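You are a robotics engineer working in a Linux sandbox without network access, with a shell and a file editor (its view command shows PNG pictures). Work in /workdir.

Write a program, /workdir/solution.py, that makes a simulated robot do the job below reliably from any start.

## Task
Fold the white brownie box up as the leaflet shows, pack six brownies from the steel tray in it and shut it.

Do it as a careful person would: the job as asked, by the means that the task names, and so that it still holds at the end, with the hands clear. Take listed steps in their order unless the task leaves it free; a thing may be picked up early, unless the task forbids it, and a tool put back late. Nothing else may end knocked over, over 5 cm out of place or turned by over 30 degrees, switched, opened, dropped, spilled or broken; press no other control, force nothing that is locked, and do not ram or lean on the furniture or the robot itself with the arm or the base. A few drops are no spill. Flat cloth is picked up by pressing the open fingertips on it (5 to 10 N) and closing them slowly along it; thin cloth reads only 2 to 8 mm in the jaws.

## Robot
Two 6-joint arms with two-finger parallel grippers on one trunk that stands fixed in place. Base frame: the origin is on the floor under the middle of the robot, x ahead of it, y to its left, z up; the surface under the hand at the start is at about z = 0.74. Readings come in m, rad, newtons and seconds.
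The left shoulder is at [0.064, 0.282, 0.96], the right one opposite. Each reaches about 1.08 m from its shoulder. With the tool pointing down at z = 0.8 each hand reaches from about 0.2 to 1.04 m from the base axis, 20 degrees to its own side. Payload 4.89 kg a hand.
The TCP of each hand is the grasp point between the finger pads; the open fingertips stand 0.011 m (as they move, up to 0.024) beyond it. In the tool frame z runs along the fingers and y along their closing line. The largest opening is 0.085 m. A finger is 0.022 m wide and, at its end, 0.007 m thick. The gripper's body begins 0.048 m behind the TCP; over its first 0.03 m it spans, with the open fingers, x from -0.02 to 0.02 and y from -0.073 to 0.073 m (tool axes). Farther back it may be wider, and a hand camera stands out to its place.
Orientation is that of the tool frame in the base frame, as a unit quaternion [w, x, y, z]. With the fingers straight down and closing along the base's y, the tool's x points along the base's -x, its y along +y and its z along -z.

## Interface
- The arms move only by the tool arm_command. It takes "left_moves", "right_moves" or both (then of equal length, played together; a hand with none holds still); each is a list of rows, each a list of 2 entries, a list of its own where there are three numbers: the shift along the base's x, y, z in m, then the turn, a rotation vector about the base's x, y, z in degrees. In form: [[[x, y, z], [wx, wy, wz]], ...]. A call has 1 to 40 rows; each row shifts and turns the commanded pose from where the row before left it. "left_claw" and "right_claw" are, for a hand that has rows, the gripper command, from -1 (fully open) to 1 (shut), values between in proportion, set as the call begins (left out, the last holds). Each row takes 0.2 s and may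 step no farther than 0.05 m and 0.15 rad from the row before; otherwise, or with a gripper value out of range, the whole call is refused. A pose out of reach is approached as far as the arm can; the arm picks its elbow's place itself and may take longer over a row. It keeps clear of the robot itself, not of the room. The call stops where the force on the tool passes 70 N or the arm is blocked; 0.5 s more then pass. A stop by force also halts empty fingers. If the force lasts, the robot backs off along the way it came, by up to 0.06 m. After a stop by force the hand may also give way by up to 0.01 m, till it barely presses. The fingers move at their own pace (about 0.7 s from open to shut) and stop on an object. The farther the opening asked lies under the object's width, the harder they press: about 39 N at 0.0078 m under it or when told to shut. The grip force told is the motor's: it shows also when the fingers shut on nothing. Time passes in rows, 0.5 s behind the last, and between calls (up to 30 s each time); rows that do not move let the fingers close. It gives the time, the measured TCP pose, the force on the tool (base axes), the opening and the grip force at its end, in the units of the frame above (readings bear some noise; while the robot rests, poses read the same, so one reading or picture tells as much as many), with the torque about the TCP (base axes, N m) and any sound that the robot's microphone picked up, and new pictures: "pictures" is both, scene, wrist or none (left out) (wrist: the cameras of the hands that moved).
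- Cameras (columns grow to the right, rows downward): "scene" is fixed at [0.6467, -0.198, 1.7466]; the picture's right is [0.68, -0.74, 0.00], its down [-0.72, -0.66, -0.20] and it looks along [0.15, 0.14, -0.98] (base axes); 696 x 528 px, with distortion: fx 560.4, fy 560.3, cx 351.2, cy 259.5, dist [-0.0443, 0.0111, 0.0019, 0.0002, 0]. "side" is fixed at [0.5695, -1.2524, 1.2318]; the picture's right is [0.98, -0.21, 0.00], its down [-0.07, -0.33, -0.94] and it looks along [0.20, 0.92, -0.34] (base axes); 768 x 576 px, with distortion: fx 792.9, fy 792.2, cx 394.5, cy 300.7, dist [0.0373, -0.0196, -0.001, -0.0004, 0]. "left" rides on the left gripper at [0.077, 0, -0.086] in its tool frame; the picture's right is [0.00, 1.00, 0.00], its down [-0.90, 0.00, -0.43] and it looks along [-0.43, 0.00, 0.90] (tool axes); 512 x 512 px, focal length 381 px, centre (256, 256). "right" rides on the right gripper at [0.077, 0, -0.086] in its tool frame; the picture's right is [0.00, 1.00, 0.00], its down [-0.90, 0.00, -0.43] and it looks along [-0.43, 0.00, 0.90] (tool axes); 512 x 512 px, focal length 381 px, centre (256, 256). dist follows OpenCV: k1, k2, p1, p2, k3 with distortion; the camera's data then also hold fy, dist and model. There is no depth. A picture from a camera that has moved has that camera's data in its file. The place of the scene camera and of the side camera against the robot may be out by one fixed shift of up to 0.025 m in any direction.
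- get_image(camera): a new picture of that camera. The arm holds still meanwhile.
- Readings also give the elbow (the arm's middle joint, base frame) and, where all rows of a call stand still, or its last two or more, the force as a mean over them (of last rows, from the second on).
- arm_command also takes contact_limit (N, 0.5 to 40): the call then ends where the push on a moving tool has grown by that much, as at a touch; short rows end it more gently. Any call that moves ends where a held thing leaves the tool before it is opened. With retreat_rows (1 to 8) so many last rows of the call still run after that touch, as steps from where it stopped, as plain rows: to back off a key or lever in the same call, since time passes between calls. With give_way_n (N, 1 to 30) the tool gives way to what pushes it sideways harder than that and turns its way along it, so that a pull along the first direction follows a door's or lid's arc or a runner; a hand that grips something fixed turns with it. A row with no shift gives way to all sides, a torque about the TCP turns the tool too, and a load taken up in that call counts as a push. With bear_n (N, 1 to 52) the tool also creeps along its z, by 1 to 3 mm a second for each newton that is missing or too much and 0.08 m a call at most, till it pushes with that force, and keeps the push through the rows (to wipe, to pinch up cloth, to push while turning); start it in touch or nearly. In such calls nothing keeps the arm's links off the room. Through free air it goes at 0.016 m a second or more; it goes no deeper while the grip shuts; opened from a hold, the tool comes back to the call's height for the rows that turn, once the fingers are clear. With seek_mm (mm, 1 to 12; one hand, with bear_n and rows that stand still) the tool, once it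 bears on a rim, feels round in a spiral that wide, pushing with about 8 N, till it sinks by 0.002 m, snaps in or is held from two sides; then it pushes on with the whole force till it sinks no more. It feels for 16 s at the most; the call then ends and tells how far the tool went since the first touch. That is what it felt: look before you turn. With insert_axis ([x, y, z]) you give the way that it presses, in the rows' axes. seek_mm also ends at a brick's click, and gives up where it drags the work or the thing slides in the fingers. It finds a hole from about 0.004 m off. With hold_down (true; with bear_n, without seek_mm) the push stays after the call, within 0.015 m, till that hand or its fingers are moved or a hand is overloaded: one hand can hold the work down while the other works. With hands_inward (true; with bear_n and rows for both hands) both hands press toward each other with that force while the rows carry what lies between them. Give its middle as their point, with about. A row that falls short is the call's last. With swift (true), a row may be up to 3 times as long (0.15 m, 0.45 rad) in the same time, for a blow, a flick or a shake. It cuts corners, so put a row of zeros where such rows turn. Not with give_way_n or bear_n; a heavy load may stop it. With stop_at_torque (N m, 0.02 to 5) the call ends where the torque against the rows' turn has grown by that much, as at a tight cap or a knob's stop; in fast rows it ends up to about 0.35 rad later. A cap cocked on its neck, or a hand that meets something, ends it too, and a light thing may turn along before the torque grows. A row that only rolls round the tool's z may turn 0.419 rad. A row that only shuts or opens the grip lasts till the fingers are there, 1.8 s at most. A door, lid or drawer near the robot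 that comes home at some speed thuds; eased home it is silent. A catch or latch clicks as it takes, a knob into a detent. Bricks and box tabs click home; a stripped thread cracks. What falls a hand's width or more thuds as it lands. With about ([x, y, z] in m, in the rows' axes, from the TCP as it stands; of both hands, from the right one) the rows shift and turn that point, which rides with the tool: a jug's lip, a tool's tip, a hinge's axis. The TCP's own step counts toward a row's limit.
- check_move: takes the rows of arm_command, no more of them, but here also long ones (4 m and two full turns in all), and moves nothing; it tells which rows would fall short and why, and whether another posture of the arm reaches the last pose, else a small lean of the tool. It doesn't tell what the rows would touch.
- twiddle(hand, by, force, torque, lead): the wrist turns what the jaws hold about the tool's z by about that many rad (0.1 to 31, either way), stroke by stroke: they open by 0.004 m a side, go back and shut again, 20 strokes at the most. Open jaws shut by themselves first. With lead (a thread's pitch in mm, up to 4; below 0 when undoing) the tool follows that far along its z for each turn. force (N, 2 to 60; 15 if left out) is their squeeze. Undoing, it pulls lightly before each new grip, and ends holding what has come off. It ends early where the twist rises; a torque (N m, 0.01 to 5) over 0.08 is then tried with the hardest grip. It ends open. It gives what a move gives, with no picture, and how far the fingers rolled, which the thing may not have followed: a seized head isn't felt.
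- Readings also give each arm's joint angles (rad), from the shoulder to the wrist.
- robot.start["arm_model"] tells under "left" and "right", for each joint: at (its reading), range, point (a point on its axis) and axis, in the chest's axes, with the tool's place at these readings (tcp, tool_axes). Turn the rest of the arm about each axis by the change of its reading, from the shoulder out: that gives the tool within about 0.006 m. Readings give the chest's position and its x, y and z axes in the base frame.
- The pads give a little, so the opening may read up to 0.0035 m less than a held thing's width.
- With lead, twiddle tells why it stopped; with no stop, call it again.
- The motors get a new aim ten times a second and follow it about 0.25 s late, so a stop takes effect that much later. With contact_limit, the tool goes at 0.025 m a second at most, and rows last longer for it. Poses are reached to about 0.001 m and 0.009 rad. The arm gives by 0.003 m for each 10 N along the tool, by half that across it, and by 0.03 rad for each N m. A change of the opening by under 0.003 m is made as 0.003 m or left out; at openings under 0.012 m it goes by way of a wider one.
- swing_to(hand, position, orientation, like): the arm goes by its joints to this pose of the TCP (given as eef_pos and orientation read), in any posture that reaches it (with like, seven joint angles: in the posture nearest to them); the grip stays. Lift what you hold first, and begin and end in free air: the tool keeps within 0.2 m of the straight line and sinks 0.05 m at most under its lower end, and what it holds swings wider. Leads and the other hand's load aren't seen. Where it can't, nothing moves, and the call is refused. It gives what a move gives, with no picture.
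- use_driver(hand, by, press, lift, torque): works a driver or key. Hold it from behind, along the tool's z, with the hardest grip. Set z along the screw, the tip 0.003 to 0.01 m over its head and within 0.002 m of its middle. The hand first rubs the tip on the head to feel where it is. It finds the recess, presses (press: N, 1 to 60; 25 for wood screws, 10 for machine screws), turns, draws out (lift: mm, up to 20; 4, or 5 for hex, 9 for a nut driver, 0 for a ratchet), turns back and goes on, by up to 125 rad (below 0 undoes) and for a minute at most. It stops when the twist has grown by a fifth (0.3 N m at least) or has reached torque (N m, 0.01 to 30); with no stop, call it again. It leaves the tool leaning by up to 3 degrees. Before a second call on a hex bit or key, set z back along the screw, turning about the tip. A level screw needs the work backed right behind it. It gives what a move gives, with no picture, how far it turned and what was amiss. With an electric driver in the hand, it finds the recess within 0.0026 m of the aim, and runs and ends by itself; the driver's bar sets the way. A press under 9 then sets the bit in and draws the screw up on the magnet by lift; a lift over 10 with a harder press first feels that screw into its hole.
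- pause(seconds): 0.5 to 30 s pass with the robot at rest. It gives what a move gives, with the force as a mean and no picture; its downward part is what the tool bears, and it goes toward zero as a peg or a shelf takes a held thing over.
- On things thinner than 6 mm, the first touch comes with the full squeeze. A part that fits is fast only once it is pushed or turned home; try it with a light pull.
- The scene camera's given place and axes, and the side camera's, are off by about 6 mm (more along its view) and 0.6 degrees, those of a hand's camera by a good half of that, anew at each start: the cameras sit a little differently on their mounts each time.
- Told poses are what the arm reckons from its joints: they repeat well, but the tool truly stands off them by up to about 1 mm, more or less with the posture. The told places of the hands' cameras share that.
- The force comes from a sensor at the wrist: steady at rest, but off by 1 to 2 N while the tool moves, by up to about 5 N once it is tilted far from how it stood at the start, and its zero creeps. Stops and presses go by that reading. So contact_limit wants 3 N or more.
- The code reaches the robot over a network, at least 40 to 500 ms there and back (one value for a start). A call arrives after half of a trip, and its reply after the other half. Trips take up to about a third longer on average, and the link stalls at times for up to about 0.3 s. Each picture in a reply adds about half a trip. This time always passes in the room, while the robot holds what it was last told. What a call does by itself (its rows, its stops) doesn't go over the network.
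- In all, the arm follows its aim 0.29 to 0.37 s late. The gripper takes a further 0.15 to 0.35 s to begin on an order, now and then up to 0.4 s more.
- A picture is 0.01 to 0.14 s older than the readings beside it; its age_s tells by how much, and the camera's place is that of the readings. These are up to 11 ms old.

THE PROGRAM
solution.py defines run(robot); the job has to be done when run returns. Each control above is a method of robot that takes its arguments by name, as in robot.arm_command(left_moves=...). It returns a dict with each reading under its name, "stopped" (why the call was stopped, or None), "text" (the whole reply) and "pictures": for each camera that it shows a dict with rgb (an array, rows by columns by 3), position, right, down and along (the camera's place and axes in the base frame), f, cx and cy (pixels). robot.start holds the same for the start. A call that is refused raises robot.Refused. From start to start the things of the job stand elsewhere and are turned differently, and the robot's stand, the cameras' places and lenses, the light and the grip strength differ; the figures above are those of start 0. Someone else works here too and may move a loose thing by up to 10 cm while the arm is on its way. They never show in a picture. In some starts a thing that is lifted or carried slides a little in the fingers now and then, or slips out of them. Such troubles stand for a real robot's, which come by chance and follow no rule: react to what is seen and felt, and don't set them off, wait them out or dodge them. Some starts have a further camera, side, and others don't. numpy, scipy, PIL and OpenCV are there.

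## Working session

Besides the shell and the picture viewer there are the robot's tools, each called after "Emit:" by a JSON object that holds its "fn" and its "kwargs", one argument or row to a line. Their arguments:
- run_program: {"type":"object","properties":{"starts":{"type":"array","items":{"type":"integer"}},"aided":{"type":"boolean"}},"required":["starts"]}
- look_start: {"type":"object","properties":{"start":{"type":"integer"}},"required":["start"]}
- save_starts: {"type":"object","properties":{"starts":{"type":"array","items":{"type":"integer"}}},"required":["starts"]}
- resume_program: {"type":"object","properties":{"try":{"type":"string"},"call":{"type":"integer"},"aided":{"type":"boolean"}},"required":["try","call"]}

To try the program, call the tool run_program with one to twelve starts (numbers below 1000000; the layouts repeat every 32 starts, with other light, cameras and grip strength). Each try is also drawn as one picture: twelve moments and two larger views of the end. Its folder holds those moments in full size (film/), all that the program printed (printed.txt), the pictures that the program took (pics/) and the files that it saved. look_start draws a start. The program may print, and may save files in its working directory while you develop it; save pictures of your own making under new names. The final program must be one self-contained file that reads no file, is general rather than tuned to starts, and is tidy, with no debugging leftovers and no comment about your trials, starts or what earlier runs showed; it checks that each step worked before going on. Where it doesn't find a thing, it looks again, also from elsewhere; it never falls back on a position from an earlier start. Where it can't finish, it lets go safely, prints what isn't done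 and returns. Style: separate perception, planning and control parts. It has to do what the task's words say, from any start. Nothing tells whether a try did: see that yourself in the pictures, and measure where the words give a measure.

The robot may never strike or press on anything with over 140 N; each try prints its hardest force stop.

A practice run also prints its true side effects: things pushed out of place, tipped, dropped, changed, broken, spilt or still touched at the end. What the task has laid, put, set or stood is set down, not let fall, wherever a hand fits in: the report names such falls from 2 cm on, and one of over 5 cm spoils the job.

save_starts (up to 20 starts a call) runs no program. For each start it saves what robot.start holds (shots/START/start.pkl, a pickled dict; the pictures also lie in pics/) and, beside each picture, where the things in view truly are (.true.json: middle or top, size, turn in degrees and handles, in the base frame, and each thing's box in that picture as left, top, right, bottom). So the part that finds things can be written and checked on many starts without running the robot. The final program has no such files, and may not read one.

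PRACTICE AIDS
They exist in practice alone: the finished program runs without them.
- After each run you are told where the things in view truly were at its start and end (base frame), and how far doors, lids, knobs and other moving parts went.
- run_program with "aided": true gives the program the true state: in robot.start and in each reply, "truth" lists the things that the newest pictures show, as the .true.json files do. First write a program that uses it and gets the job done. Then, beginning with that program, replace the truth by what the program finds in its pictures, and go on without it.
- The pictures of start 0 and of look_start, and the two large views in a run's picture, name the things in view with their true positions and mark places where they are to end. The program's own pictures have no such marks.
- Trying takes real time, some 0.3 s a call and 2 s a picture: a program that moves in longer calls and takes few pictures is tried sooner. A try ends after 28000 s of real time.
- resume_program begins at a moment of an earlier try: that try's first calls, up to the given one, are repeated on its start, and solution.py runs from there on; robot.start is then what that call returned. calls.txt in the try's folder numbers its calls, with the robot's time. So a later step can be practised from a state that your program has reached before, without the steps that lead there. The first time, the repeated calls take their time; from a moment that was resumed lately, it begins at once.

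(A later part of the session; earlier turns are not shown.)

```bash
cd /workdir && wc -l src/*.py tools/* 2>/dev/null; cat src/a_model.py
```

```text
   230 src/a_model.py
   264 src/b_see.py
   240 src/c_plan.py
   140 src/d_control.py
   430 src/e_job.py
    56 src/lib0.py
    10 src/x.py
    90 src/z_dev.py
    18 tools/all.py
    14 tools/build.py
    15 tools/cam.py
    16 tools/crop.py
    25 tools/ed.py
    35 tools/layouts.pkl
    19 tools/layouts.py
    59 tools/mock.py
    14 tools/mont.py
     4 tools/p.sh
     4 tools/q.sh
     4 tools/s.sh
    11 tools/show.py
    18 tools/t_brownie.py
    22 tools/t_find.py
    27 tools/t_fold.py
    18 tools/table.py
  1783 total
"""Fold a brownie box from its flat blank, pack six brownies in it and shut it.

The file has five parts: the models of box and robot, perception, planning, control, and the job.
Lengths are in metres and angles in degrees.

Box frame: the origin is on the table under the middle of the box's floor, v points to the front
wall, z up, and u = v x z to the far side wall (the near one faces the robot).
"""
import re
from collections import namedtuple
from itertools import product

import cv2
import numpy as np
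from scipy.optimize import least_squares
from scipy.spatial.transform import Rotation

# ======================================================================================
# Models
# ======================================================================================

U, V, Z = np.eye(3)
HANDS = ("left", "right")


class Failure(Exception):
    """A step of the job could not be done."""


def vec(*values):
    return np.array(values, float)


def unit(vector):
    return vector / np.linalg.norm(vector, axis=-1, keepdims=True)


def sin(angle):
    return np.sin(np.radians(angle))


def cos(angle):
    return np.cos(np.radians(angle))


def tan(angle):
    return np.tan(np.radians(angle))


def wrap(angle, period=360.0):
    return (angle + period / 2) % period - period / 2


def turn(axis, angle):
    return cv2.Rodrigues(np.radians(angle) * np.asarray(axis, float))[0]


class Pose:
    """A rigid placement; pose @ other maps another pose, or points, out of its frame."""

    def __init__(self, p=(0, 0, 0), R=np.eye(3)):
        self.p, self.R = np.array(p, float), np.array(R, float)

    @classmethod
    def flat(cls, x, y, z, yaw):
        return cls((x, y, z), turn(Z, yaw))

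    @classmethod
    def about(cls, point, axis, angle):
        R = turn(axis, angle)
        return cls(point - R @ point, R)

    def __matmul__(self, other):
        if isinstance(other, Pose):
            return Pose(self.R @ other.p + self.p, self.R @ other.R)
        return np.asarray(other) @ self.R.T + self.p

    def inverse(self):
        return Pose(-self.R.T @ self.p, self.R.T)

    def shifted(self, by):
        return Pose(self.p + by, self.R)

    @property
    def yaw(self):
        return np.degrees(np.arctan2(self.R[1, 0], self.R[0, 0]))


TABLE_HEIGHT = 0.74      # nominal; the hands feel for the true one
CARD = 0.0028            # thickness of the board
SIDE_U = 0.0865          # crease of a side wall
SIDE_HEIGHT = 0.0522
EAR_V = 0.0883           # crease of an ear
WALL_V = 0.0917          # creases of the front wall and the back wall
WALL_HEIGHT = 0.053
WALL_TOP = 0.0068        # strip between the front wall and the inner wall
INNER_START = WALL_V + WALL_HEIGHT + WALL_TOP
INNER_HEIGHT = 0.0502
LID_LENGTH = 0.173
LID_START = -WALL_V - WALL_HEIGHT
LID_END = LID_START - LID_LENGTH
WING_U = 0.082           # crease of a lid wing
WING_HEIGHT = 0.0445
FLAP_HEIGHT = 0.0427
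BROWNIE = vec(0.036, 0.036, 0.019)
BROWNIE_COUNT = 6
TRAY = vec(0.22, 0.13)
TRAY_FLOOR = 0.004
SIGN = {"near": -1, "far": 1}

# An outline runs round the panel in the flat blank; "cut" tells which of its edges are free.
Panel = namedtuple("Panel", "parent pivot axis outline cut")


def make_panels():
    def panel(parent, pivot, outward, outline, creases=(0,)):
        cut = [k not in creases for k in range(len(outline))]
        return Panel(parent, vec(*pivot, CARD / 2), np.cross(outward, Z), np.array(outline), cut)

    def strip(half, v0, v1, end_half=None):
        end_half = end_half or half
        return [(-half, v0), (half, v0), (end_half, v1), (-end_half, v1)]

    top = WALL_V + WALL_HEIGHT
    inner, end, tip = top + WALL_TOP, top + WALL_TOP + INNER_HEIGHT, top + LID_LENGTH
    tab = [(0.0805, end), (0.065, end), (0.062, end + 0.003), (0.033, end + 0.003), (0.030, end)]
    panels = {
        "floor": panel(None, (0, 0), V, strip(SIDE_U, -WALL_V, WALL_V), range(4)),
        "front wall": panel("floor", (0, WALL_V), V, strip(0.0875, WALL_V, top), (0, 2)),
        "wall top": panel("front wall", (0, top), V, strip(0.083, top, inner), (0, 2)),
        "inner wall": panel("wall top", (0, inner), V, [(-0.083, inner), (0.083, inner)]
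                            + tab + [(-u, v) for u, v in tab[::-1]]),
        "back wall": panel("floor", (0, -WALL_V), -V, strip(SIDE_U, -WALL_V, -top), (0, 2)),
        "lid": panel("back wall", (0, -top), -V, strip(WING_U, -top, -tip), range(4)),
        "flap": panel("lid", (0, -tip), -V, strip(0.077, -tip, -tip - FLAP_HEIGHT, 0.0655)),
    }
    rim = SIDE_U + SIDE_HEIGHT
    side = [(SIDE_U, -EAR_V), (SIDE_U, EAR_V), (rim, EAR_V), (rim, -EAR_V)]
    ear = [(0.0888, EAR_V), (0.137, EAR_V), (0.137, 0.127), (0.127, 0.147), (0.0888, 0.147)]
    wing = [(WING_U, -0.3085), (WING_U, -0.150), (0.090, -0.1515), (0.099, -0.157),
            (0.106, -0.164), (0.117, -0.180), (0.1265, -0.199), (0.1265, -0.292)]
    for name, s in SIGN.items():
        panels[f"{name} side"] = panel("floor", (s * SIDE_U, 0), s * U, side * vec(s, 1), (0, 1, 3))
        panels[f"{name} wing"] = panel("lid", (s * WING_U, 0), s * U, wing * vec(s, 1))
        for place, e in (("front", 1), ("back", -1)):
            panels[f"{name} {place} ear"] = panel(f"{name} side", (0, e * EAR_V), e * V,
                                                  ear * vec(s, e))
    return panels


PANELS = make_panels()


def panel_poses(folds):
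    """For each panel, the pose that takes it from the flat blank to the folded box."""
    poses = {None: Pose()}
    for name, panel in PANELS.items():
        poses[name] = poses[panel.parent] @ Pose.about(panel.pivot, panel.axis, folds.get(name, 0))
    return poses


def carried_by(name):
    """The panel and all that hang on it."""
    names = [name]
    for other, panel in PANELS.items():
        if panel.parent in names:
            names.append(other)
    return names


def side_of(name):
    """The sign of u at a side wall, an ear or a wing."""
    return SIGN[name.split()[0]]


MAX_OPENING = 0.085
FINGER_HALF_WIDTH = 0.011
FINGER_END = 0.007       # thickness of a finger at its end
FINGER_BACK = 0.013      # and from 6 mm behind its end on
CAMERA = Pose((0.077, 0, -0.086), [[0, -0.903, -0.43], [1, 0, 0], [0, -0.43, 0.903]])
WRIST_HULLS = [list(product((-0.06, 0.05), (-0.06, 0.06), (-0.07, -0.35))),
               list(product((0.04, 0.105), (-0.03, 0.03), (-0.075, -0.14)))]


def tip_length(opening):
    """How far the fingertips stand beyond the TCP; the fingers swing on links."""
    return np.sqrt(0.057 ** 2 - (opening / 2 - 0.006) ** 2) - 0.0328


def finger_points(opening):
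    """Points along the edges of both fingers, in the tool frame."""
    heights = np.arange(0, 0.0481, 0.001)
    backs = np.interp(heights, [0.005, 0.007, 0.038, 0.048],
                      [FINGER_END, FINGER_BACK, FINGER_BACK, 0.031])
    return np.array([(x, s * (opening / 2 + y), tip_length(opening) - h)
                     for h, back in zip(heights, backs) for y in (0, back)
                     for x in (-FINGER_HALF_WIDTH, FINGER_HALF_WIDTH) for s in (-1, 1)])


def finger_hulls(opening):
    """Corner points of bodies that enclose the fingers, in the tool frame."""
    tip, inner = tip_length(opening), opening / 2 - 0.004
    parts = (((tip + 0.005, inner, inner + 0.021), (tip - 0.04, inner, inner + 0.021)),
             ((tip - 0.036, inner, inner + 0.04), (-0.075, 0, 0.075)))
    return [[(x, s * y, z) for z, *ys in part for y in ys for x in (-0.02, 0.018)]
            for part in parts for s in (-1, 1)]


class Arm:
    """The link lengths of one arm, to tell what it reaches."""

    def __init__(self, start, hand):
        model = start["arm_model"][hand]
        points, across = np.array(model["point"]), np.array(model["axis"][1])
        in_plane = points - np.outer(points @ across, across)
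        self.shoulder = points[0] + start["chest position"]
        self.length = sum(np.linalg.norm(in_plane[b] - in_plane[a]) for a, b in ((1, 3), (3, 4)))
        self.offset = (points[5] - points[0]) @ across
        self.link = abs((points[6] - points[5]) @ model["axis"][5])
        self.tool = abs((model["tcp"] - points[5]) @ model["axis"][6])

    def spare(self, pose):
        """How much farther the arm could stretch when its TCP is at this pose."""
        wrist = pose.p - self.tool * pose.R[:, 2] - self.shoulder
        pan = np.arctan2(wrist[1], wrist[0]) - np.arcsin(self.offset / np.hypot(*wrist[:2]))
        across = vec(-np.sin(pan), np.cos(pan), 0)
        joint = wrist - self.offset * across - self.link * unit(np.cross(pose.R[:, 2], across))
        return self.length - np.linalg.norm(joint)
```

```bash
cd /workdir && cat src/b_see.py
```

```text
# ======================================================================================
# Perception
# ======================================================================================

class View:
    """A picture of a hand camera. The mount (a shift and a turn) corrects its told place."""

    def __init__(self, picture, hand, mount, bodies):
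        self.hand, self.rgb, self.f = hand, np.asarray(picture["rgb"]), picture["f"]
        self.centre = vec(picture["cx"], picture["cy"]) - 0.5
        self.told = Pose(picture["position"],
                         np.column_stack([picture[k] for k in ("right", "down", "along")]))
        self.set_mount(mount)
        smooth = cv2.GaussianBlur(self.rgb.astype(np.float32), (0, 0), 0.6)
        self.log = np.log(smooth + 12)
        # Card, wood and the brown cut edges differ most in blue.
        self.blue = np.ascontiguousarray(self.log[..., 2])
        # Set against red, blue tells a cut edge from a shadow.
        self.pallor = (3 * self.blue - 2 * self.log[..., 0]) / 8
        self.clear = np.ones(self.rgb.shape[:2], np.float32)
        for corners in bodies:
            self.hide(corners)

    def set_mount(self, mount):
        self.pose = self.told @ Pose(mount[:3], turn(mount[3:], 1))

    def hide(self, corners):
        """Leaves out the part of the picture that a body with these corners covers."""
        if ((corners - self.pose.p) @ self.pose.R[:, 2]).max() > 0.01:
            cv2.fillConvexPoly(self.clear, cv2.convexHull(self.project(corners).astype(np.int32)), 0)

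    def project(self, points):
        local = (points - self.pose.p) @ self.pose.R
        return self.f * local[..., :2] / np.maximum(local[..., 2:], 0.01) + self.centre

    def on_level(self, pixels, z):
        """Where the rays through these pixels meet the level z."""
        flat = (np.asarray(pixels, float) - self.centre) / self.f
        rays = np.concatenate([flat, np.ones_like(flat[..., :1])], -1) @ self.pose.R.T
        return self.pose.p + rays * (z - self.pose.p[2]) / rays[..., 2:]

    def sample(self, image, pixels):
        """The image's values at these pixels; nan outside the picture or on the fingers."""
        if not pixels.size:
            return np.zeros(pixels.shape[:-1])
        grid = pixels.reshape(-1, pixels.shape[-2], 2).astype(np.float32)
        values = cv2.remap(image, grid, None, cv2.INTER_LINEAR)
        values[cv2.remap(self.clear, grid, None, cv2.INTER_LINEAR) < 0.99] = np.nan
        return values.reshape(pixels.shape[:-1])


def inside_outline(points, outline):
    a, b = outline, np.roll(outline, -1, 0)
    x, y = points[:, :1], points[:, 1:2]
    spans = (a[:, 1] > y) != (b[:, 1] > y)
    crossing = a[:, 0] + (y - a[:, 1]) * (b[:, 0] - a[:, 0]) / (b[:, 1] - a[:, 1] + 1e-12)
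    return (spans & (x < crossing)).sum(1) % 2 == 1


def rim_of(panel, spacing=0.005):
    """Points round a flat panel, the outward direction at each, and whether the edge is cut."""
    points, outward, cut = [], [], []
    for a, b, is_cut in zip(panel.outline, np.roll(panel.outline, -1, 0), panel.cut):
        count = int(np.linalg.norm(b - a) / spacing)
        normal = np.cross(unit(vec(*(b - a), 0)), Z)
        if inside_outline(((a + b) / 2 + 0.0005 * normal[:2])[None], panel.outline)[0]:
            normal = -normal
        points += [vec(*(a + (b - a) * (k + 0.5) / count), CARD / 2) for k in range(count)]
        outward += [normal] * count
        cut += [is_cut] * count
    return np.array(points), np.array(outward), np.array(cut)


RIMS = {name: rim_of(panel) for name, panel in PANELS.items()}


def first_card(eye, targets, poses):
    """How far from the eye the line to each target first meets a panel (inf where it doesn't)."""
    nearest = np.full(len(targets), np.inf)
    rays = unit(targets - eye)
    for name, panel in PANELS.items():
        origin, along = poses[name].inverse() @ eye, rays @ poses[name].R
        distance = (CARD / 2 - origin[2]) / (along[:, 2] + 1e-12)
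        hit = inside_outline(origin + along * distance[:, None], panel.outline) & (distance > 0)
        nearest[hit] = np.minimum(nearest, distance)[hit]
    return nearest


def visible_edges(folds, eye, names=PANELS):
    """Where white card gives way to a cut edge or to the room: points, and directions across."""
    poses = panel_poses(folds)
    parts = []
    for name in names:
        (points, outward, cut), pose = RIMS[name], poses[name]
        points, outward, normal = pose @ points, outward @ pose.R.T, pose.R[:, 2]
        rays = unit(points - eye)
        away = np.outer(np.sign(rays @ normal), normal)
        dark = cut & ((rays * outward).sum(1) < -0.3)
        across = unit(np.cross(rays, np.cross(outward, normal)))
        across *= np.sign((across * (outward + away * dark[:, None])).sum(1, keepdims=True))
        parts.append((points - away * CARD / 2, across, dark))
        parts.append(((points + away * CARD / 2)[dark], -across[dark], dark[dark]))
    points, across, dark = (np.concatenate(column) for column in zip(*parts))
    in_sight = first_card(eye, points, poses) > np.linalg.norm(points - eye, axis=1) - 0.004
    card_before, card_beyond = (np.isfinite(first_card(eye, points + by * across, poses))
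                                for by in (-0.002, 0.004))
    keep = in_sight & card_before & (dark | ~card_beyond)
    return points[keep], across[keep]


def edge_contrast(view, image, points, across, reach):
    """How much darker the image gets across each edge point, from -1 to 1 (nan: unseen)."""
    pixels = view.project(points)
    normals = unit(view.project(points + 0.001 * across) - pixels)
    before, beyond = (view.sample(image, pixels + by * normals) for by in (-reach, reach))
    return np.clip((before - beyond) / 0.25, -1, 1)


def box_match(view, box, folds, names):
    """The share of the box's expected edges that the picture shows."""
    points, across = visible_edges(folds, box.inverse() @ view.pose.p, names)
    contrast = edge_contrast(view, view.blue, box @ points, across @ box.R.T, 2.0)
    seen = contrast[np.isfinite(contrast)]
    return np.sum(seen > 0.4) / max(len(seen), 50)


def search_box(view, box, folds, names, span, yaw_span, step):
    """The placement within the spans round a guess that fits the picture best."""
    points, across = visible_edges(folds, box.inverse() @ view.pose.p, names)
    pick = np.linspace(0, len(points) - 1, 110).astype(int)
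    pairs = np.stack([points[pick] - step * across[pick], points[pick] + step * across[pick]])
    blur = 0.4 * step * view.f / np.linalg.norm(view.pose.p - box.p)
    image = cv2.GaussianBlur(view.blue, (0, 0), blur)
    ticks = np.arange(-span, span + 1e-6, step)
    shifts = np.array([(x, y, 0) for x in ticks for y in ticks if np.hypot(x, y) <= span + 1e-6])
    best = (-np.inf, box)
    for yaw in np.linspace(-yaw_span, yaw_span, 2 * int(yaw_span / (330 * step)) + 3):
        turned = Pose.flat(*box.p, box.yaw + yaw)
        inner, outer = (view.sample(image, view.project(side + shifts[:, None]))
                        for side in turned @ pairs)
        score = np.nansum(np.clip(inner - outer, -0.3, 0.3), 1)
        if score.max() > best[0]:
            best = (score.max(), turned.shifted(shifts[score.argmax()]))
    return best[1]


def locate_edges(view, image, points, across, reach, least=0.04):
    """Matches edge points with the steepest fall in the image nearby: points, pixels, normals."""
    pixels = view.project(points)
    normals = unit(view.project(points + 0.001 * across) - pixels)
    offsets = np.arange(-reach - 1, reach + 1.01, 0.25)
    profile = view.sample(image, pixels[:, None] + offsets[:, None] * normals[:, None])
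    whole = np.isfinite(profile).all(1)
    fall = np.nan_to_num(profile[:, :-4] - profile[:, 4:])
    offsets = offsets[2:-2]
    peak = (fall * (1 - 0.3 * (offsets / reach) ** 2)).argmax(1)
    height = fall[np.arange(len(peak)), peak]
    weight = np.maximum(fall - height[:, None] / 2, 0) * (abs(offsets - offsets[peak, None]) < 1.6)
    found = (weight @ offsets) / (weight.sum(1) + 1e-9)
    keep = whole & (height > least) & (abs(found) < reach)
    return points[keep], (pixels + found[:, None] * normals)[keep], normals[keep]


def fit_box(views, box, folds, names=PANELS, mounts=None, reaches=(6, 3, 2)):
    """Refines the box's place on its edges. Given mounts (by hand) are refined too, in place."""
    hands = sorted({view.hand for view in views}) if mounts else []
    usual = np.tile([0.003] * 3 + [0.3] * 3, len(hands))
    state = np.concatenate([box.p[:2], [box.yaw]] + [mounts[hand] for hand in hands])
    table = box.p[2]

    def apply(values):
        for k, hand in enumerate(hands):
            mounts[hand] = values[3 + 6 * k:9 + 6 * k].copy()
        for view in views if hands else ():
            view.set_mount(mounts[view.hand])
        return Pose.flat(values[0], values[1], table, values[2])

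    def misfit(values, matches):
        placed = apply(values)
        errors = [((view.project(placed @ points) - pixels) * normals).sum(1)
                  for view, points, pixels, normals in matches]
        return np.concatenate(errors + [0.6 * values[3:] / usual])

    for reach in reaches:
        matches = []
        for view in views:
            points, across = visible_edges(folds, box.inverse() @ view.pose.p, names)
            image = np.exp(view.blue - np.percentile(view.blue[::4, ::4], 90))
            points, pixels, normals = locate_edges(view, image, box @ points, across @ box.R.T, reach)
            matches.append((view, box.inverse() @ points, pixels, normals))
        if sum(len(match[1]) for match in matches) < 20:
            break
        state = least_squares(misfit, state, args=(matches,), loss="cauchy", f_scale=reach / 3,
                              x_scale=np.r_[0.003, 0.003, 1, usual], max_nfev=15).x
        box = apply(state)
    return box


def measure_fold(views, box, folds, name, low, high, names):
    """The angle of a crease that puts these panels where they are seen; low if they aren't."""
    def agreement(angle):
        values = []
        for view in views:
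            points, across = visible_edges({**folds, name: angle}, box.inverse() @ view.pose.p, names)
            values.extend(edge_contrast(view, view.pallor, box @ points, across @ box.R.T, 1.5))
        return np.nansum(values) / (np.isfinite(values).sum() + 10)

    coarse = max(np.arange(low, high + 0.1, 2), key=agreement)
    score, angle = max((agreement(a), a) for a in coarse + np.arange(-1.4, 1.5, 0.7))
    self_score[0] = score  #DEV
    return angle if score > 0.1 else low


def find_table_edge(view, box):
    """The x of the table's near edge, where the wood's colour ends; None if it isn't seen."""
    xs = np.arange(0.45, view.pose.p[0] + 0.03, 0.001)
    ys = box.p[1] + np.arange(-0.6, 0.4, 0.005)
    grid = np.stack(np.broadcast_arrays(xs[:, None], ys, box.p[2]), -1)
    warmth = view.sample(view.log[..., 0] - view.log[..., 2], view.project(grid))
    for shift in (-0.008, 0.008):
        local = box.inverse() @ (grid.reshape(-1, 3) + shift * U)
        for panel in PANELS.values():
            warmth[inside_outline(local, panel.outline).reshape(warmth.shape)] = np.nan
    rise = warmth[4:] - warmth[:-4]
    score = np.nansum(np.minimum(rise, 0.6), 1) / np.maximum(np.isfinite(rise).sum(1), 25)
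    return xs[score.argmax() + 2] if score.max() > 0.12 else None


def cocoa_map(view, grid):
    """For each point of a grid, how much the picture has a brownie's hue there, from 0 to 1."""
    # In this mix of the colours steel, card and wood look alike, lit or in shadow.
    hue = view.log @ np.float32([2, -2.75, 0.75])
    hue = view.sample(hue, view.project(grid))
    return np.clip((hue - np.nanmedian(hue) - 0.08) / 0.16, 0, 1)


def square_pattern(yaw, step):
    """A brownie's top as 1 in a frame of -1, both scaled by their areas."""
    ticks = np.arange(-round(0.033 / step), round(0.033 / step) + 1) * step
    x, y = ticks[:, None], ticks
    out = np.maximum(abs(x * cos(yaw) + y * sin(yaw)), abs(y * cos(yaw) - x * sin(yaw))) - BROWNIE[0] / 2
    top, whole = (np.clip(0.5 - (out - margin) / step, 0, 1) for margin in (0, 0.006))
    return np.float32(top / top.sum() - (whole - top) / (whole - top).sum())


def find_brownies(view, level, centre, span=0.2):
    """The places of the brownies that lie in full view on this level, round a centre."""
    step, yaws = 0.001, np.arange(-45, 45, 3)
    ticks = np.arange(-span, span, step)
    grid = np.stack(np.broadcast_arrays(centre[0] + ticks[:, None], centre[1] + ticks, level), -1)
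    # Only over a brownie's footprint does its hue show both at its foot and at its top.
    cocoa = np.minimum(*(cocoa_map(view, grid + height * Z) for height in (0.005, BROWNIE[2])))
    scores = np.array([cv2.filter2D(np.nan_to_num(cocoa), -1, square_pattern(yaw, step))
                       for yaw in yaws])
    best, found = scores.max(0), []
    while best.max() > 0.55:
        i, j = np.unravel_index(best.argmax(), best.shape)
        distance = np.linalg.norm(grid - grid[i, j], axis=-1)
        if np.isfinite(cocoa[distance < 0.024]).mean() > 0.95:
            found.append(Pose.flat(*grid[i, j], yaws[scores[:, i, j].argmax()]))
        best[distance < 0.028] = 0
    return found
```

```bash
cd /workdir && cat src/c_plan.py
```

```text
# ======================================================================================
# Planning: poses and paths of the hands, in the box frame unless told otherwise
# ======================================================================================

DOWN = np.diag([-1.0, 1.0, -1.0])
EDGE_U = -0.045          # where the table ends under the blank while it is folded
STRADDLE = 0.056         # opening of the fingers round the front wall
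WALL_PINCH = 0.034       # and round both front wall and inner wall,
FORK = 0.0055            # and round a single panel, which they turn without squeezing
CLASP = 0.06             # and round the corner of lid and back wall
BROWNIE_FREE = 0.046     # and round a brownie,
BROWNIE_HELD = 0.033     # which they then hold with 2 to 3 N
DRAG_SLIP = 1.14         # fingertips slide a little on card that they drag
TIPPING_SLIDE = 0.013    # a blank that is tipped over the edge slides this far toward it
SLOTS = [vec(u, v, CARD) for u in (0.049, 0, -0.049) for v in (-0.031, 0.0275)]


def axes(spin=0, lean=0, toward=90):
    """Tool axes: fingers down and closing along v, spun about z, the wrist leaned to a bearing."""
    return turn((-sin(toward), cos(toward), 0), lean) @ turn(Z, spin) @ DOWN


BEHIND = axes(0, 42, -90)
FRONT = axes(0, 42, 90)


def hand_at(tip, R, opening=0):
    """The TCP pose that has the middle between the fingertips at this point."""
    return Pose(tip - tip_length(opening) * R[:, 2], R)


def lowest(tool, opening=0):
    return (tool @ finger_points(opening))[:, 2].min()


def standing(u, v, z, R, opening=0):
    """The pose whose lowest fingertip corner is on the level z."""
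    tool = hand_at(vec(u, v, z), R, opening)
    return tool.shifted((z - lowest(tool, opening)) * Z)


def drawn_back(tool, by):
    return tool.shifted(-by * tool.R[:, 2])


def viewpoint(target, distance, R):
    """The pose from which the hand's camera sees the target, clear of the fingers."""
    return Pose(target - R @ (CAMERA.p + distance * vec(-sin(15), 0, cos(15))), R)


def against(name, folds, spot, R, by=(0, 0, 0), floor=0.003, opening=0):
    """The pose in which the fingers touch a panel's outside at about this spot of it.

    "by" is the part of the fingers that does so, in the tool's axes from the tip.
    """
    panel = panel_poses(folds)[name]
    tool = hand_at(panel @ vec(*spot, 0) - R @ by, R, opening)
    points = finger_points(opening)
    points = panel.inverse() @ tool @ points[points[:, 1] * by[1] >= 0]
    depth = points[inside_outline(points, PANELS[name].outline), 2].max()
    tool = tool.shifted(-depth * panel.R[:, 2])
    return drawn_back(tool, max(0, floor - lowest(tool, opening)) / -R[2, 2])


def steps(start, end, step=10):
    return np.linspace(start, end, int(np.ceil(abs(end - start) / step)) + 1)


def tray_corners(brownies):
    """The corners of the tray under two rows of three brownies, in the base frame."""
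    places = np.array([brownie.p[:2] for brownie in brownies])
    directions = np.linalg.svd(places - places.mean(0))[2]
    return places.mean(0) + (TRAY / 2 * [(1, 1), (1, -1), (-1, -1), (-1, 1)]) @ directions


def work_place(box, table_edge, tray):
    """Where the blank is folded: square to the table, clear of the tray, partly over the edge."""
    return Pose.flat(table_edge - EDGE_U, tray[:, 1].min() - 0.24, box.p[2], 0)


def squaring_push(yaw):
    """A push on the flat blank's near edge that turns it back by this angle: path and effect."""
    # Pushed at one end, it swings about a point beyond its middle.
    u, v, centre = (-0.082, 0.174, -0.21) if yaw > 0 else (-0.1265, -0.26, 0.11)
    touch = standing(u - FINGER_HALF_WIDTH, v, 0.0012, axes())
    swings = [Pose.about(centre * V, Z, -angle) for angle in steps(0, yaw, 5)]
    return [touch.shifted(-0.008 * U)] + [swing @ touch for swing in swings], swings[-1]


def side_arc(name, start, end, lean=0, rake=0):
    """Folds a side wall. While it is low, the fingers lean outward as a ramp under its rim."""
    s, path = side_of(name), []
    for angle in steps(start, end):
        radius, overlap = (np.interp(angle, [90, 140], ends) for ends in ([SIDE_HEIGHT, 0.044], [0.018, 0]))
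        R = turn(s * V, np.interp(angle, [35, 90], [lean, 0])) @ axes(0, rake, -90)
        tool = against(name, {name: angle}, (s * (SIDE_U + radius), -0.045), R,
                       (s * FINGER_HALF_WIDTH, 0, -overlap), floor=0.003 if s > 0 else -1)
        path.append(tool.shifted(np.interp(angle, [125, 150], [0, -0.006]) * Z))
    return path


def far_side_lift(lean, rake):
    """Down beyond the far side wall, in under its rim when the blank is tipped, and up with it."""
    arc = side_arc("far side", 30, 110, lean, rake) + side_arc("far side", 110, 50, 0, rake)
    ramp = standing(SIDE_U + 0.046 - 0.0001 * lean, -0.045, 0.003, arc[0].R)
    return [ramp.shifted(vec(0.022, 0, 0.04)), ramp.shifted(0.022 * U), ramp] + arc


def ear_twist(name, start, end):
    """Astride an ear from above, the fingers turn it and at once keep its side wall upright."""
    s, e = side_of(name), 1 if "front" in name else -1
    square = hand_at(vec(s * (SIDE_U - 0.05), e * EAR_V, 0.028), axes(0, 15, 90 - 90 * s), FORK)
    return [Pose.about(vec(s * SIDE_U, e * EAR_V, 0), s * e * Z, angle - 90) @ square
            for angle in steps(start, end, 8)]


def front_wall_arc(edge_u, lean):
    """From under the inner wall's overhanging corner till the front wall stands."""
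    end = INNER_START + INNER_HEIGHT
    return [against("inner wall", {"front wall": angle},
                    (np.interp(angle, [20, 90], [edge_u - 0.026, -0.02]), end),
                    axes(0, np.interp(angle, [20, 80], [42, lean])), (0, -FINGER_BACK, -0.018), -1)
            for angle in steps(-5, 90, 9)]


def rolled(over):
    top = np.interp(over, [0, 130, 180], [0, 95, 90])
    return {"front wall": 90, "wall top": top, "inner wall": over - top}


def roll_over(over, opening=None):
    """One fingertip on the inner wall when it is so far over, the other outside the front wall."""
    R = axes(0, np.interp(over, [85, 130], [30, 0]))
    tip = panel_poses(rolled(over))["inner wall"] @ vec(-0.01, INNER_START + 0.036, 0)
    opening = opening or (WALL_V + CARD / 2 - tip[1]) / R[1, 1]
    return hand_at(tip + opening / 2 * R[:, 1], R, opening), opening


def wall_pinch():
    """The fingers upright round both walls, the outer one on the front wall."""
    return hand_at(vec(-0.01, WALL_V + CARD / 2 - WALL_PINCH / 2, 0.006), axes(), WALL_PINCH)


def back_wall_arc(start, end):
    """The fingers carry the lid up by the corner of its near wing, which is off the table."""
    return [against("near wing", {"back wall": min(angle, 90), "lid": max(angle - 90, 0)},
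                    (-0.096, np.interp(angle, [30, 70], [-0.305, -0.285])), BEHIND,
                    (0, FINGER_BACK, np.interp(angle, [30, 70], [-0.02, 0])), -1)
            for angle in steps(start, end, 8)]


def astride(name, folds, tip, opening):
    """The fingers on both sides of the lid or of one of its panels, come from the lid's free end."""
    return panel_poses(folds)[name] @ hand_at(vec(*tip), np.column_stack([-U, Z, V]), opening)


def twist_path(name, folds):
    """Astride a wing or the flap, the fingers turn it over and back to where it then rests."""
    if name == "flap":
        spot, over = (0, LID_END - 0.018), 115
    else:
        spot, over = (side_of(name) * (WING_U + 0.032), -0.274), 110
    return [astride(name, {**folds, name: angle}, (*spot, CARD / 2), FORK)
            for angle in (*steps(folds.get(name, 0), over), *steps(over, over - 55))]


def wing_push(name, wall, angle):
    """The side of the shut fingers on a wing, when the back wall and the wing have these angles."""
    s = side_of(name)
    radius, overlap = (np.interp(angle, [90, 140], ends) for ends in ([WING_HEIGHT, 0.035], [0.018, 0]))
    flat = against(name, {name: angle}, (s * (WING_U + radius), -0.222), axes(), (s * FINGER_HALF_WIDTH, 0, -overlap))
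    return panel_poses({"back wall": wall})["lid"] @ flat


def wing_crease(name, wall):
    """Stands a wing up, takes the lid down to the table by it, and there folds it right over."""
    return ([wing_push(name, wall, angle) for angle in steps(20, 98)]
            + [wing_push(name, angle, 98) for angle in steps(wall, 0)]
            + [wing_push(name, 0, angle) for angle in steps(98, 178)])


def beyond_walls(points):
    """How far the points are beyond the inner faces of the box's walls; below 0 inside."""
    return np.max(abs(points[..., :2] - (0, -0.0017)) - 0.085, -1)


def is_packed(brownie):
    """Whether it lies in the box and leaves room for the wings and the flap."""
    corners = brownie @ (BROWNIE * list(product((-0.5, 0.5), (-0.5, 0.5), (0,))))
    return beyond_walls(corners).max() < -0.01


def finger_room(tool, brownies):
    """The least gap between the fingers, open round a brownie, and other brownies or the walls."""
    points = tool @ finger_points(BROWNIE_FREE)
    low = points[points[:, 2] < WALL_HEIGHT]
    inside = beyond_walls(tool.p) < 0
    gaps = [-beyond_walls(low).max() - 0.001 if inside else beyond_walls(low).min() - 0.012]
    low = points[points[:, 2] < BROWNIE[2] + TRAY_FLOOR]
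    gaps += [abs(brownie.inverse() @ low)[:, :2].max(1).min() - BROWNIE[0] / 2 for brownie in brownies]
    return min(gaps)


def transfers(brownie, others):
    """Pairs of poses in which a hand could take this brownie and set it down in a free slot."""
    for slot, quarter, lean in product(SLOTS, (0, -90, 90), (8, 15, 22)):
        hold = standing(0, 0, 0.003, axes(0, lean, 180), BROWNIE_HELD)
        take = Pose.flat(*brownie.p, wrap(brownie.yaw, 90) + quarter) @ hold
        leave = hold.shifted(slot + 0.0005 * Z)
        vacant = all(abs(other.p - slot).max() > BROWNIE[0] + 0.003 for other in others)
        if vacant and min(finger_room(take, others), finger_room(leave, others)) > 0:
            yield take, leave


def flap_lift(flap, wall):
    """The shut fingers under the bent flap, by which they lift the lid."""
    radius, overlap = (np.interp(wall + flap, [40, 60], ends) for ends in ([FLAP_HEIGHT, 0.022], [0.022, 0.004]))
    return against("flap", {"back wall": wall, "flap": flap}, (0, LID_END - radius), BEHIND, (0, FINGER_BACK, -overlap))


def lid_push(angle):
    """The shut fingers behind the lid; low down on it they keep the back wall upright."""
    radius = np.interp(angle, [45, 85], [LID_LENGTH - 0.02, 0.018])
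    by = (0, np.interp(angle, [90, 138], [FINGER_END, 0]), 0)
    folds = {"back wall": min(angle, 90), "lid": max(angle - 90, 0)}
    return against("lid", folds, (0, LID_START - radius), BEHIND, by)


def lid_clasp(angle):
    """One open finger on the lid, when it is folded so far, and the other behind the back wall."""
    radius = CLASP * BEHIND[1, 1] / sin(angle)
    tip = panel_poses({"back wall": 90, "lid": angle})["lid"] @ vec(0, LID_START - radius, 0)
    return hand_at(tip - CLASP / 2 * BEHIND[:, 1], BEHIND, CLASP)


def flap_tuck(lid, flap):
    folds = {"back wall": 90, "lid": lid, "flap": flap}
    return against("flap", folds, (0, LID_END - 0.02), FRONT, (0, -FINGER_END, 0))
```

```bash
cd /workdir && cat src/d_control.py; cat src/z_dev.py
```

```text
# ======================================================================================
# Control
# ======================================================================================

ROW_TIME = 0.2
MAX_ROWS = 40
MAX_CALLS = 15           # for one move
FAST, STEADY, SLOW = 0.22, 0.09, 0.04      # speeds in m/s
STILL = [[0, 0, 0], [0, 0, 0]]


class Blocked(Failure):
    """An arm did not get where it was sent."""


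def row_between(a, b):
    return [(b.p - a.p).tolist(), Rotation.from_matrix(b.R @ a.R.T).as_rotvec(degrees=True).tolist()]


def subdivide(paths, speed):
    """The poses of the hands after each row, when they pass their waypoints together."""
    stations = []
    for k in range(1, max(map(len, paths.values()))):
        legs = {}
        for hand, path in paths.items():
            start, goal = (path[min(i, len(path) - 1)] for i in (k - 1, k))
            legs[hand] = (start, *np.array(row_between(start, goal)))
        count = 1 + int(max(max(np.linalg.norm(shift) / (speed * ROW_TIME), np.linalg.norm(spin) / 8.4)
                            for _, shift, spin in legs.values()))
        stations += [{hand: Pose(start.p + part * shift, turn(spin, part) @ start.R)
                      for hand, (start, shift, spin) in legs.items()}
                     for part in np.arange(1, count + 1) / count]
    return stations


class Rig:
    """Moves the hands through poses in the base frame and takes their pictures."""

    def __init__(self, robot):
        self.robot, self.reading = robot, robot.start
        self.arms = {hand: Arm(robot.start, hand) for hand in HANDS}
        self.mounts = {hand: np.zeros(6) for hand in HANDS}
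        self.aim = {hand: self.pose(hand) for hand in HANDS}
        self.pressing = set()
        self.clicks = 0

    def pose(self, hand):
        w, x, y, z = self.reading[f"{hand}_orientation"]
        return Pose(self.reading[f"{hand}_eef_pos"], Rotation.from_quat([x, y, z, w]).as_matrix())

    def force(self, hand):
        return np.array(self.reading[f"{hand}_wrist_force"])

    def opening(self, hand):
        return self.reading[f"{hand}_grip_width"]

    def holds(self, hand):
        return self.reading[f"{hand}_grasp_force"] > 0.45

    def reaches(self, hand, poses):
        return all(self.arms[hand].spare(pose) > 0.012 for pose in poses)

    def view(self, hand, reply):
        bodies = [self.pose(owner) @ hull for owner in HANDS
                  for hull in finger_hulls(self.opening(owner)) + WRIST_HULLS * (owner != hand)]
        return View(reply["pictures"][hand], hand, self.mounts[hand], bodies)

    def look(self, hand):
        return self.view(hand, self.robot.get_image(camera=hand))

    def command(self, rows, openings, **options):
        """One call of the arms; gives why it stopped early, or None."""
        for hand in rows:
            options[f"{hand}_moves"] = rows[hand]
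            if hand in openings:
                options[f"{hand}_claw"] = float(np.clip(1 - 2 * openings[hand] / MAX_OPENING, -1, 1))
        self.reading = self.robot.arm_command(**options)
        stopped = self.reading["stopped"]
        self.clicks += "".join(re.findall(r"heard:.*", self.reading["text"])).count("click")
        for hand in HANDS:
            # A hand that bears on something stands off its aim; a free one is at it.
            if stopped or np.linalg.norm(self.force(hand)) < 3 or ("bear_n" in options and hand in rows):
                self.aim[hand] = self.pose(hand)
        return stopped

    def move(self, paths, speed=FAST, openings=(), carrying=False, **options):
        """Takes the hands through their poses together; True if a touch or a loss ended that."""
        for hand in self.pressing & set(paths):
            self.ease_off(hand)
        stations = subdivide({hand: [self.aim[hand]] + paths[hand] for hand in paths}, speed)
        for _ in range(MAX_CALLS):
            batch, stations = stations[:MAX_ROWS], stations[MAX_ROWS:]
            rows = {hand: [row_between(a[hand], b[hand]) for a, b in zip([self.aim] + batch, batch)]
                    for hand in paths}
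            self.aim.update(batch[-1])
            stopped = self.command(rows, openings, **options)
            if stopped and "left the tool" in stopped:
                if carrying:
                    return True
                # Card that the fingers only touched counts as held; going on is what is meant.
                done = int(re.search(r"stopped in row (\d+)", self.reading["text"]).group(1))
                stations = batch[done - 1:] + stations
            elif stopped and "contact_limit" in options:
                return True
            elif stopped or "out of reach" in self.reading["text"]:
                raise Blocked(f"an arm did not get there ({stopped or 'out of reach'})")
            if not stations:
                return False
            onward = {hand: [self.aim[hand], stations[0][hand]] for hand in paths}
            stations = subdivide(onward, 1.1 * speed) + stations[1:]
        raise Blocked("an arm keeps being stopped")

    def wait(self, seconds):
        self.reading = self.robot.pause(seconds=seconds)

    def grip(self, hand, opening):
        self.command({hand: [STILL]}, {hand: opening})

    def press_down(self, hand, force):
        """Bears straight down with this force, and keeps it up till the hand is moved again."""
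        self.pressing.add(hand)
        for _ in range(5):
            self.command({hand: [STILL] * 5}, {}, bear_n=force, hold_down=True, insert_axis=[0, 0, -1])
            if self.force(hand)[2] > 0.85 * force:
                return
        raise Failure(f"the {hand} hand found nothing to press on")

    def ease_off(self, hand):
        """Lifts a pressing hand free; till then its aim lies under the surface."""
        self.pressing.remove(hand)
        self.command({hand: [[[0, 0, 0.01], [0, 0, 0]]] * 3}, {})

    def let_go(self):
        """Loosens both hands and draws them back along their fingers."""
        for hand in HANDS:
            if self.holds(hand) and self.opening(hand) > 0.001:
                self.grip(hand, self.opening(hand) + 0.015)
            self.move({hand: [drawn_back(self.pose(hand), 0.09)]}, STEADY, contact_limit=20)




# ---------------- development tail ----------------
import pickle as _pk, time as _tm, traceback as _tb, sys as _sys, os as _os
np.set_printoptions(precision=4, suppress=True, linewidth=200)
_log = open('log.txt', 'w'); _t0 = _tm.time(); _S = dict(n=0, truth={}, box=None, job=None, shown={}, views=0)
def note(*a): print(*a, file=_log, flush=True)
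_NAMES = {'right': 'near', 'left': 'far'}
def _short(n): return ''.join(w[0] for w in n.split()) if ' ' in n else n
def _take(r):
    for x in r.get('truth') or []:
        if x['name'] == 'white brownie box': _S['box'] = x
        elif 'now' in x: _S['truth'][' '.join(_NAMES.get(w, w) for w in x['name'].split()[3:])] = x['now']
    _S['brownies'] = [x for x in r.get('truth') or [] if x['name'] == 'brownie']
class _Proxy:
    def __init__(s, robot): s.r = robot; s.start = robot.start; s.Refused = robot.Refused
    def __getattr__(s, name):
        def call(**kw):
            r = getattr(s.r, name)(**kw); _S['n'] += 1; _take(r); job = _S['job']
            f = _sys._getframe(1); chain = []
            while f:
                if isinstance(f.f_locals.get('self'), Job) and f.f_code.co_name not in ('go', 'w', '<lambda>'): chain.append(f.f_code.co_name)
                f = f.f_back
            if name != 'arm_command': return r
            o = ['#%d %.0fs %s' % (_S['n'], r['t'], chain[0] if chain else '')]
            for h in HANDS:
                if h + '_moves' not in kw and np.linalg.norm(np.subtract(r[h + '_wrist_force'], _S['shown'].get(h, 0))) > 5: o.append('%s:F(%.0f %.0f %.0f)' % (h[0], *r[h + '_wrist_force'])); _S['shown'][h] = r[h + '_wrist_force']
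                if h + '_moves' in kw:
                    _S['shown'][h] = r[h + '_wrist_force']
                    p = job.box.inverse() @ np.array(r[h + '_eef_pos']) * 1000
                    o.append('%s(%.0f %.0f %.1f) F(%.0f %.0f %.0f) w%.1f' % (h[0].upper(), *p, *r[h + '_wrist_force'], 1000 * r[h + '_grip_width']) + (' g%.0f' % r[h + '_grasp_force'] if r[h + '_grip_width'] > 0.001 and r[h + '_grasp_force'] > 0.6 else ''))
            b = _S['box']
            if b:
                e = 'B(%.0f %.0f %.0f y%.0f t%.0f)' % (*(1000 * (np.array(b['centre']) - job.box.p - [0, 0, .001])), wrap(b['yaw'] + 180 - job.box.yaw), b['tilt'])
                e = e.replace('-0 ', '0 ')
                if e != _S['shown'].get('B'): o.append(e); _S['shown']['B'] = e
            for k, v in _S['truth'].items():
                if abs(v - _S['shown'].get(k, 0)) > 1.5: o.append('%s=%.0f' % (_short(k), v)); _S['shown'][k] = v
            o += [l.replace('; the commanded pose is now the measured one', '')[:170] for l in r['text'].split('\n') if l and not l.startswith(('t:', 'left_', 'right_', 'chest')) and 'joints allow' not in l]
            note(*o)
            return r
        return call
def _wrap(cls, name, after):
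    f = getattr(cls, name)
    def w(self, *a, **k):
        r = f(self, *a, **k); after(self, r, *a); return r
    setattr(cls, name, w)
def _keep(self, v, *a):
    job = _S['job']; _S['views'] += 1
    _pk.dump(dict(pic=a[1]['pictures'][a[0]], hand=a[0], clear=v.clear.astype(bool), mount=self.mounts[a[0]], box=(job.box.p, job.box.R), folds=dict(job.folds), truth=dict(_S['truth']), tbox=_S['box'], brownies=_S.get('brownies')), open('v%03d.pkl' % _S['n'], 'wb'))
_wrap(Rig, 'view', _keep)
_mf = measure_fold
def measure_fold(views, box, folds, name, *a):
    r = _mf(views, box, folds, name, *a); note('   fold', name, '%.0f (%.2f)' % (r, self_score[0]), 'true', _S['truth'].get(name.replace('wing', 'lid wing').replace('flap', 'lid flap'))); return r
self_score = [0]
_bm = box_match
def box_match(view, box, *a):
    r = _bm(view, box, *a); b = _S['box']
    note('   match %.2f' % r, box.p[:2], '%.1f' % box.yaw, 'err', b and np.round(1000 * (box.p[:2] - b['centre'][:2]), 1)); return r
def snap(*cams):
    for c in cams or ('side',):
        try: _S['job'].rig.robot.get_image(camera=c)
        except Exception as e: note('no picture', e)
def _plain(x):
    if isinstance(x, Pose): return ('Pose', x.p, x.R)
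    if isinstance(x, list): return [_plain(y) for y in x]
    return x
def _unplain(x):
    if isinstance(x, tuple) and x and isinstance(x[0], str) and x[0] == 'Pose': return Pose(*x[1:])
    if isinstance(x, list): return [_unplain(y) for y in x]
    return x
def _save(job, name):
    _pk.dump(dict(job={k: _plain(v) for k, v in job.__dict__.items() if k != 'rig'}, mounts=job.rig.mounts, pressing=job.rig.pressing, clicks=job.rig.clicks, arms={h: a.__dict__ for h, a in job.rig.arms.items()}, n=_S['n'], truth=_S['truth']), open('state_%s.pkl' % name, 'wb'))
def run(robot):
    st = RESUME and _pk.load(open('/workdir/runs/%s/state_%s.pkl' % RESUME, 'rb'))
    if st: Arm.__init__ = lambda s, start, h: s.__dict__.update(st['arms'][h])
    job = _S['job'] = Job(_Proxy(robot)); _take(robot.start)
    todo = [s[0] if isinstance(s, tuple) else s for s in Job.STEPS]; names = [s.__name__ for s in todo]
    if st:
        job.__dict__.update({k: _unplain(v) for k, v in st['job'].items()}); job.rig.mounts = st['mounts']; job.rig.pressing = st.get('pressing', set()); job.rig.clicks = st.get('clicks', 0); _S['n'] = st['n']; _S['truth'] = {**st['truth'], **_S['truth']}
    try:
        for k in range(names.index(RESUME[1]) if st and RESUME[1] in names else names.index(FIRST) if FIRST else 0, len(names)):
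            _save(job, names[k]); note('==', names[k], 'after call', _S['n'], 'real %.0f' % (_tm.time() - _t0))
            todo[k](job)
            if names[k] == 'survey': note('edge', job.table_edge, 'mounts', job.rig.mounts)
            if names[k] == LAST: break
        _save(job, names[k + 1] if k + 1 < len(names) else 'end'); note('== end after call', _S['n'])
    except Exception:
        note(''.join(_tb.format_exc().splitlines(True)[-7:])); snap('side', 'scene')
    note('real %.0f' % (_tm.time() - _t0), {_short(k): round(v) for k, v in _S['truth'].items()})
```

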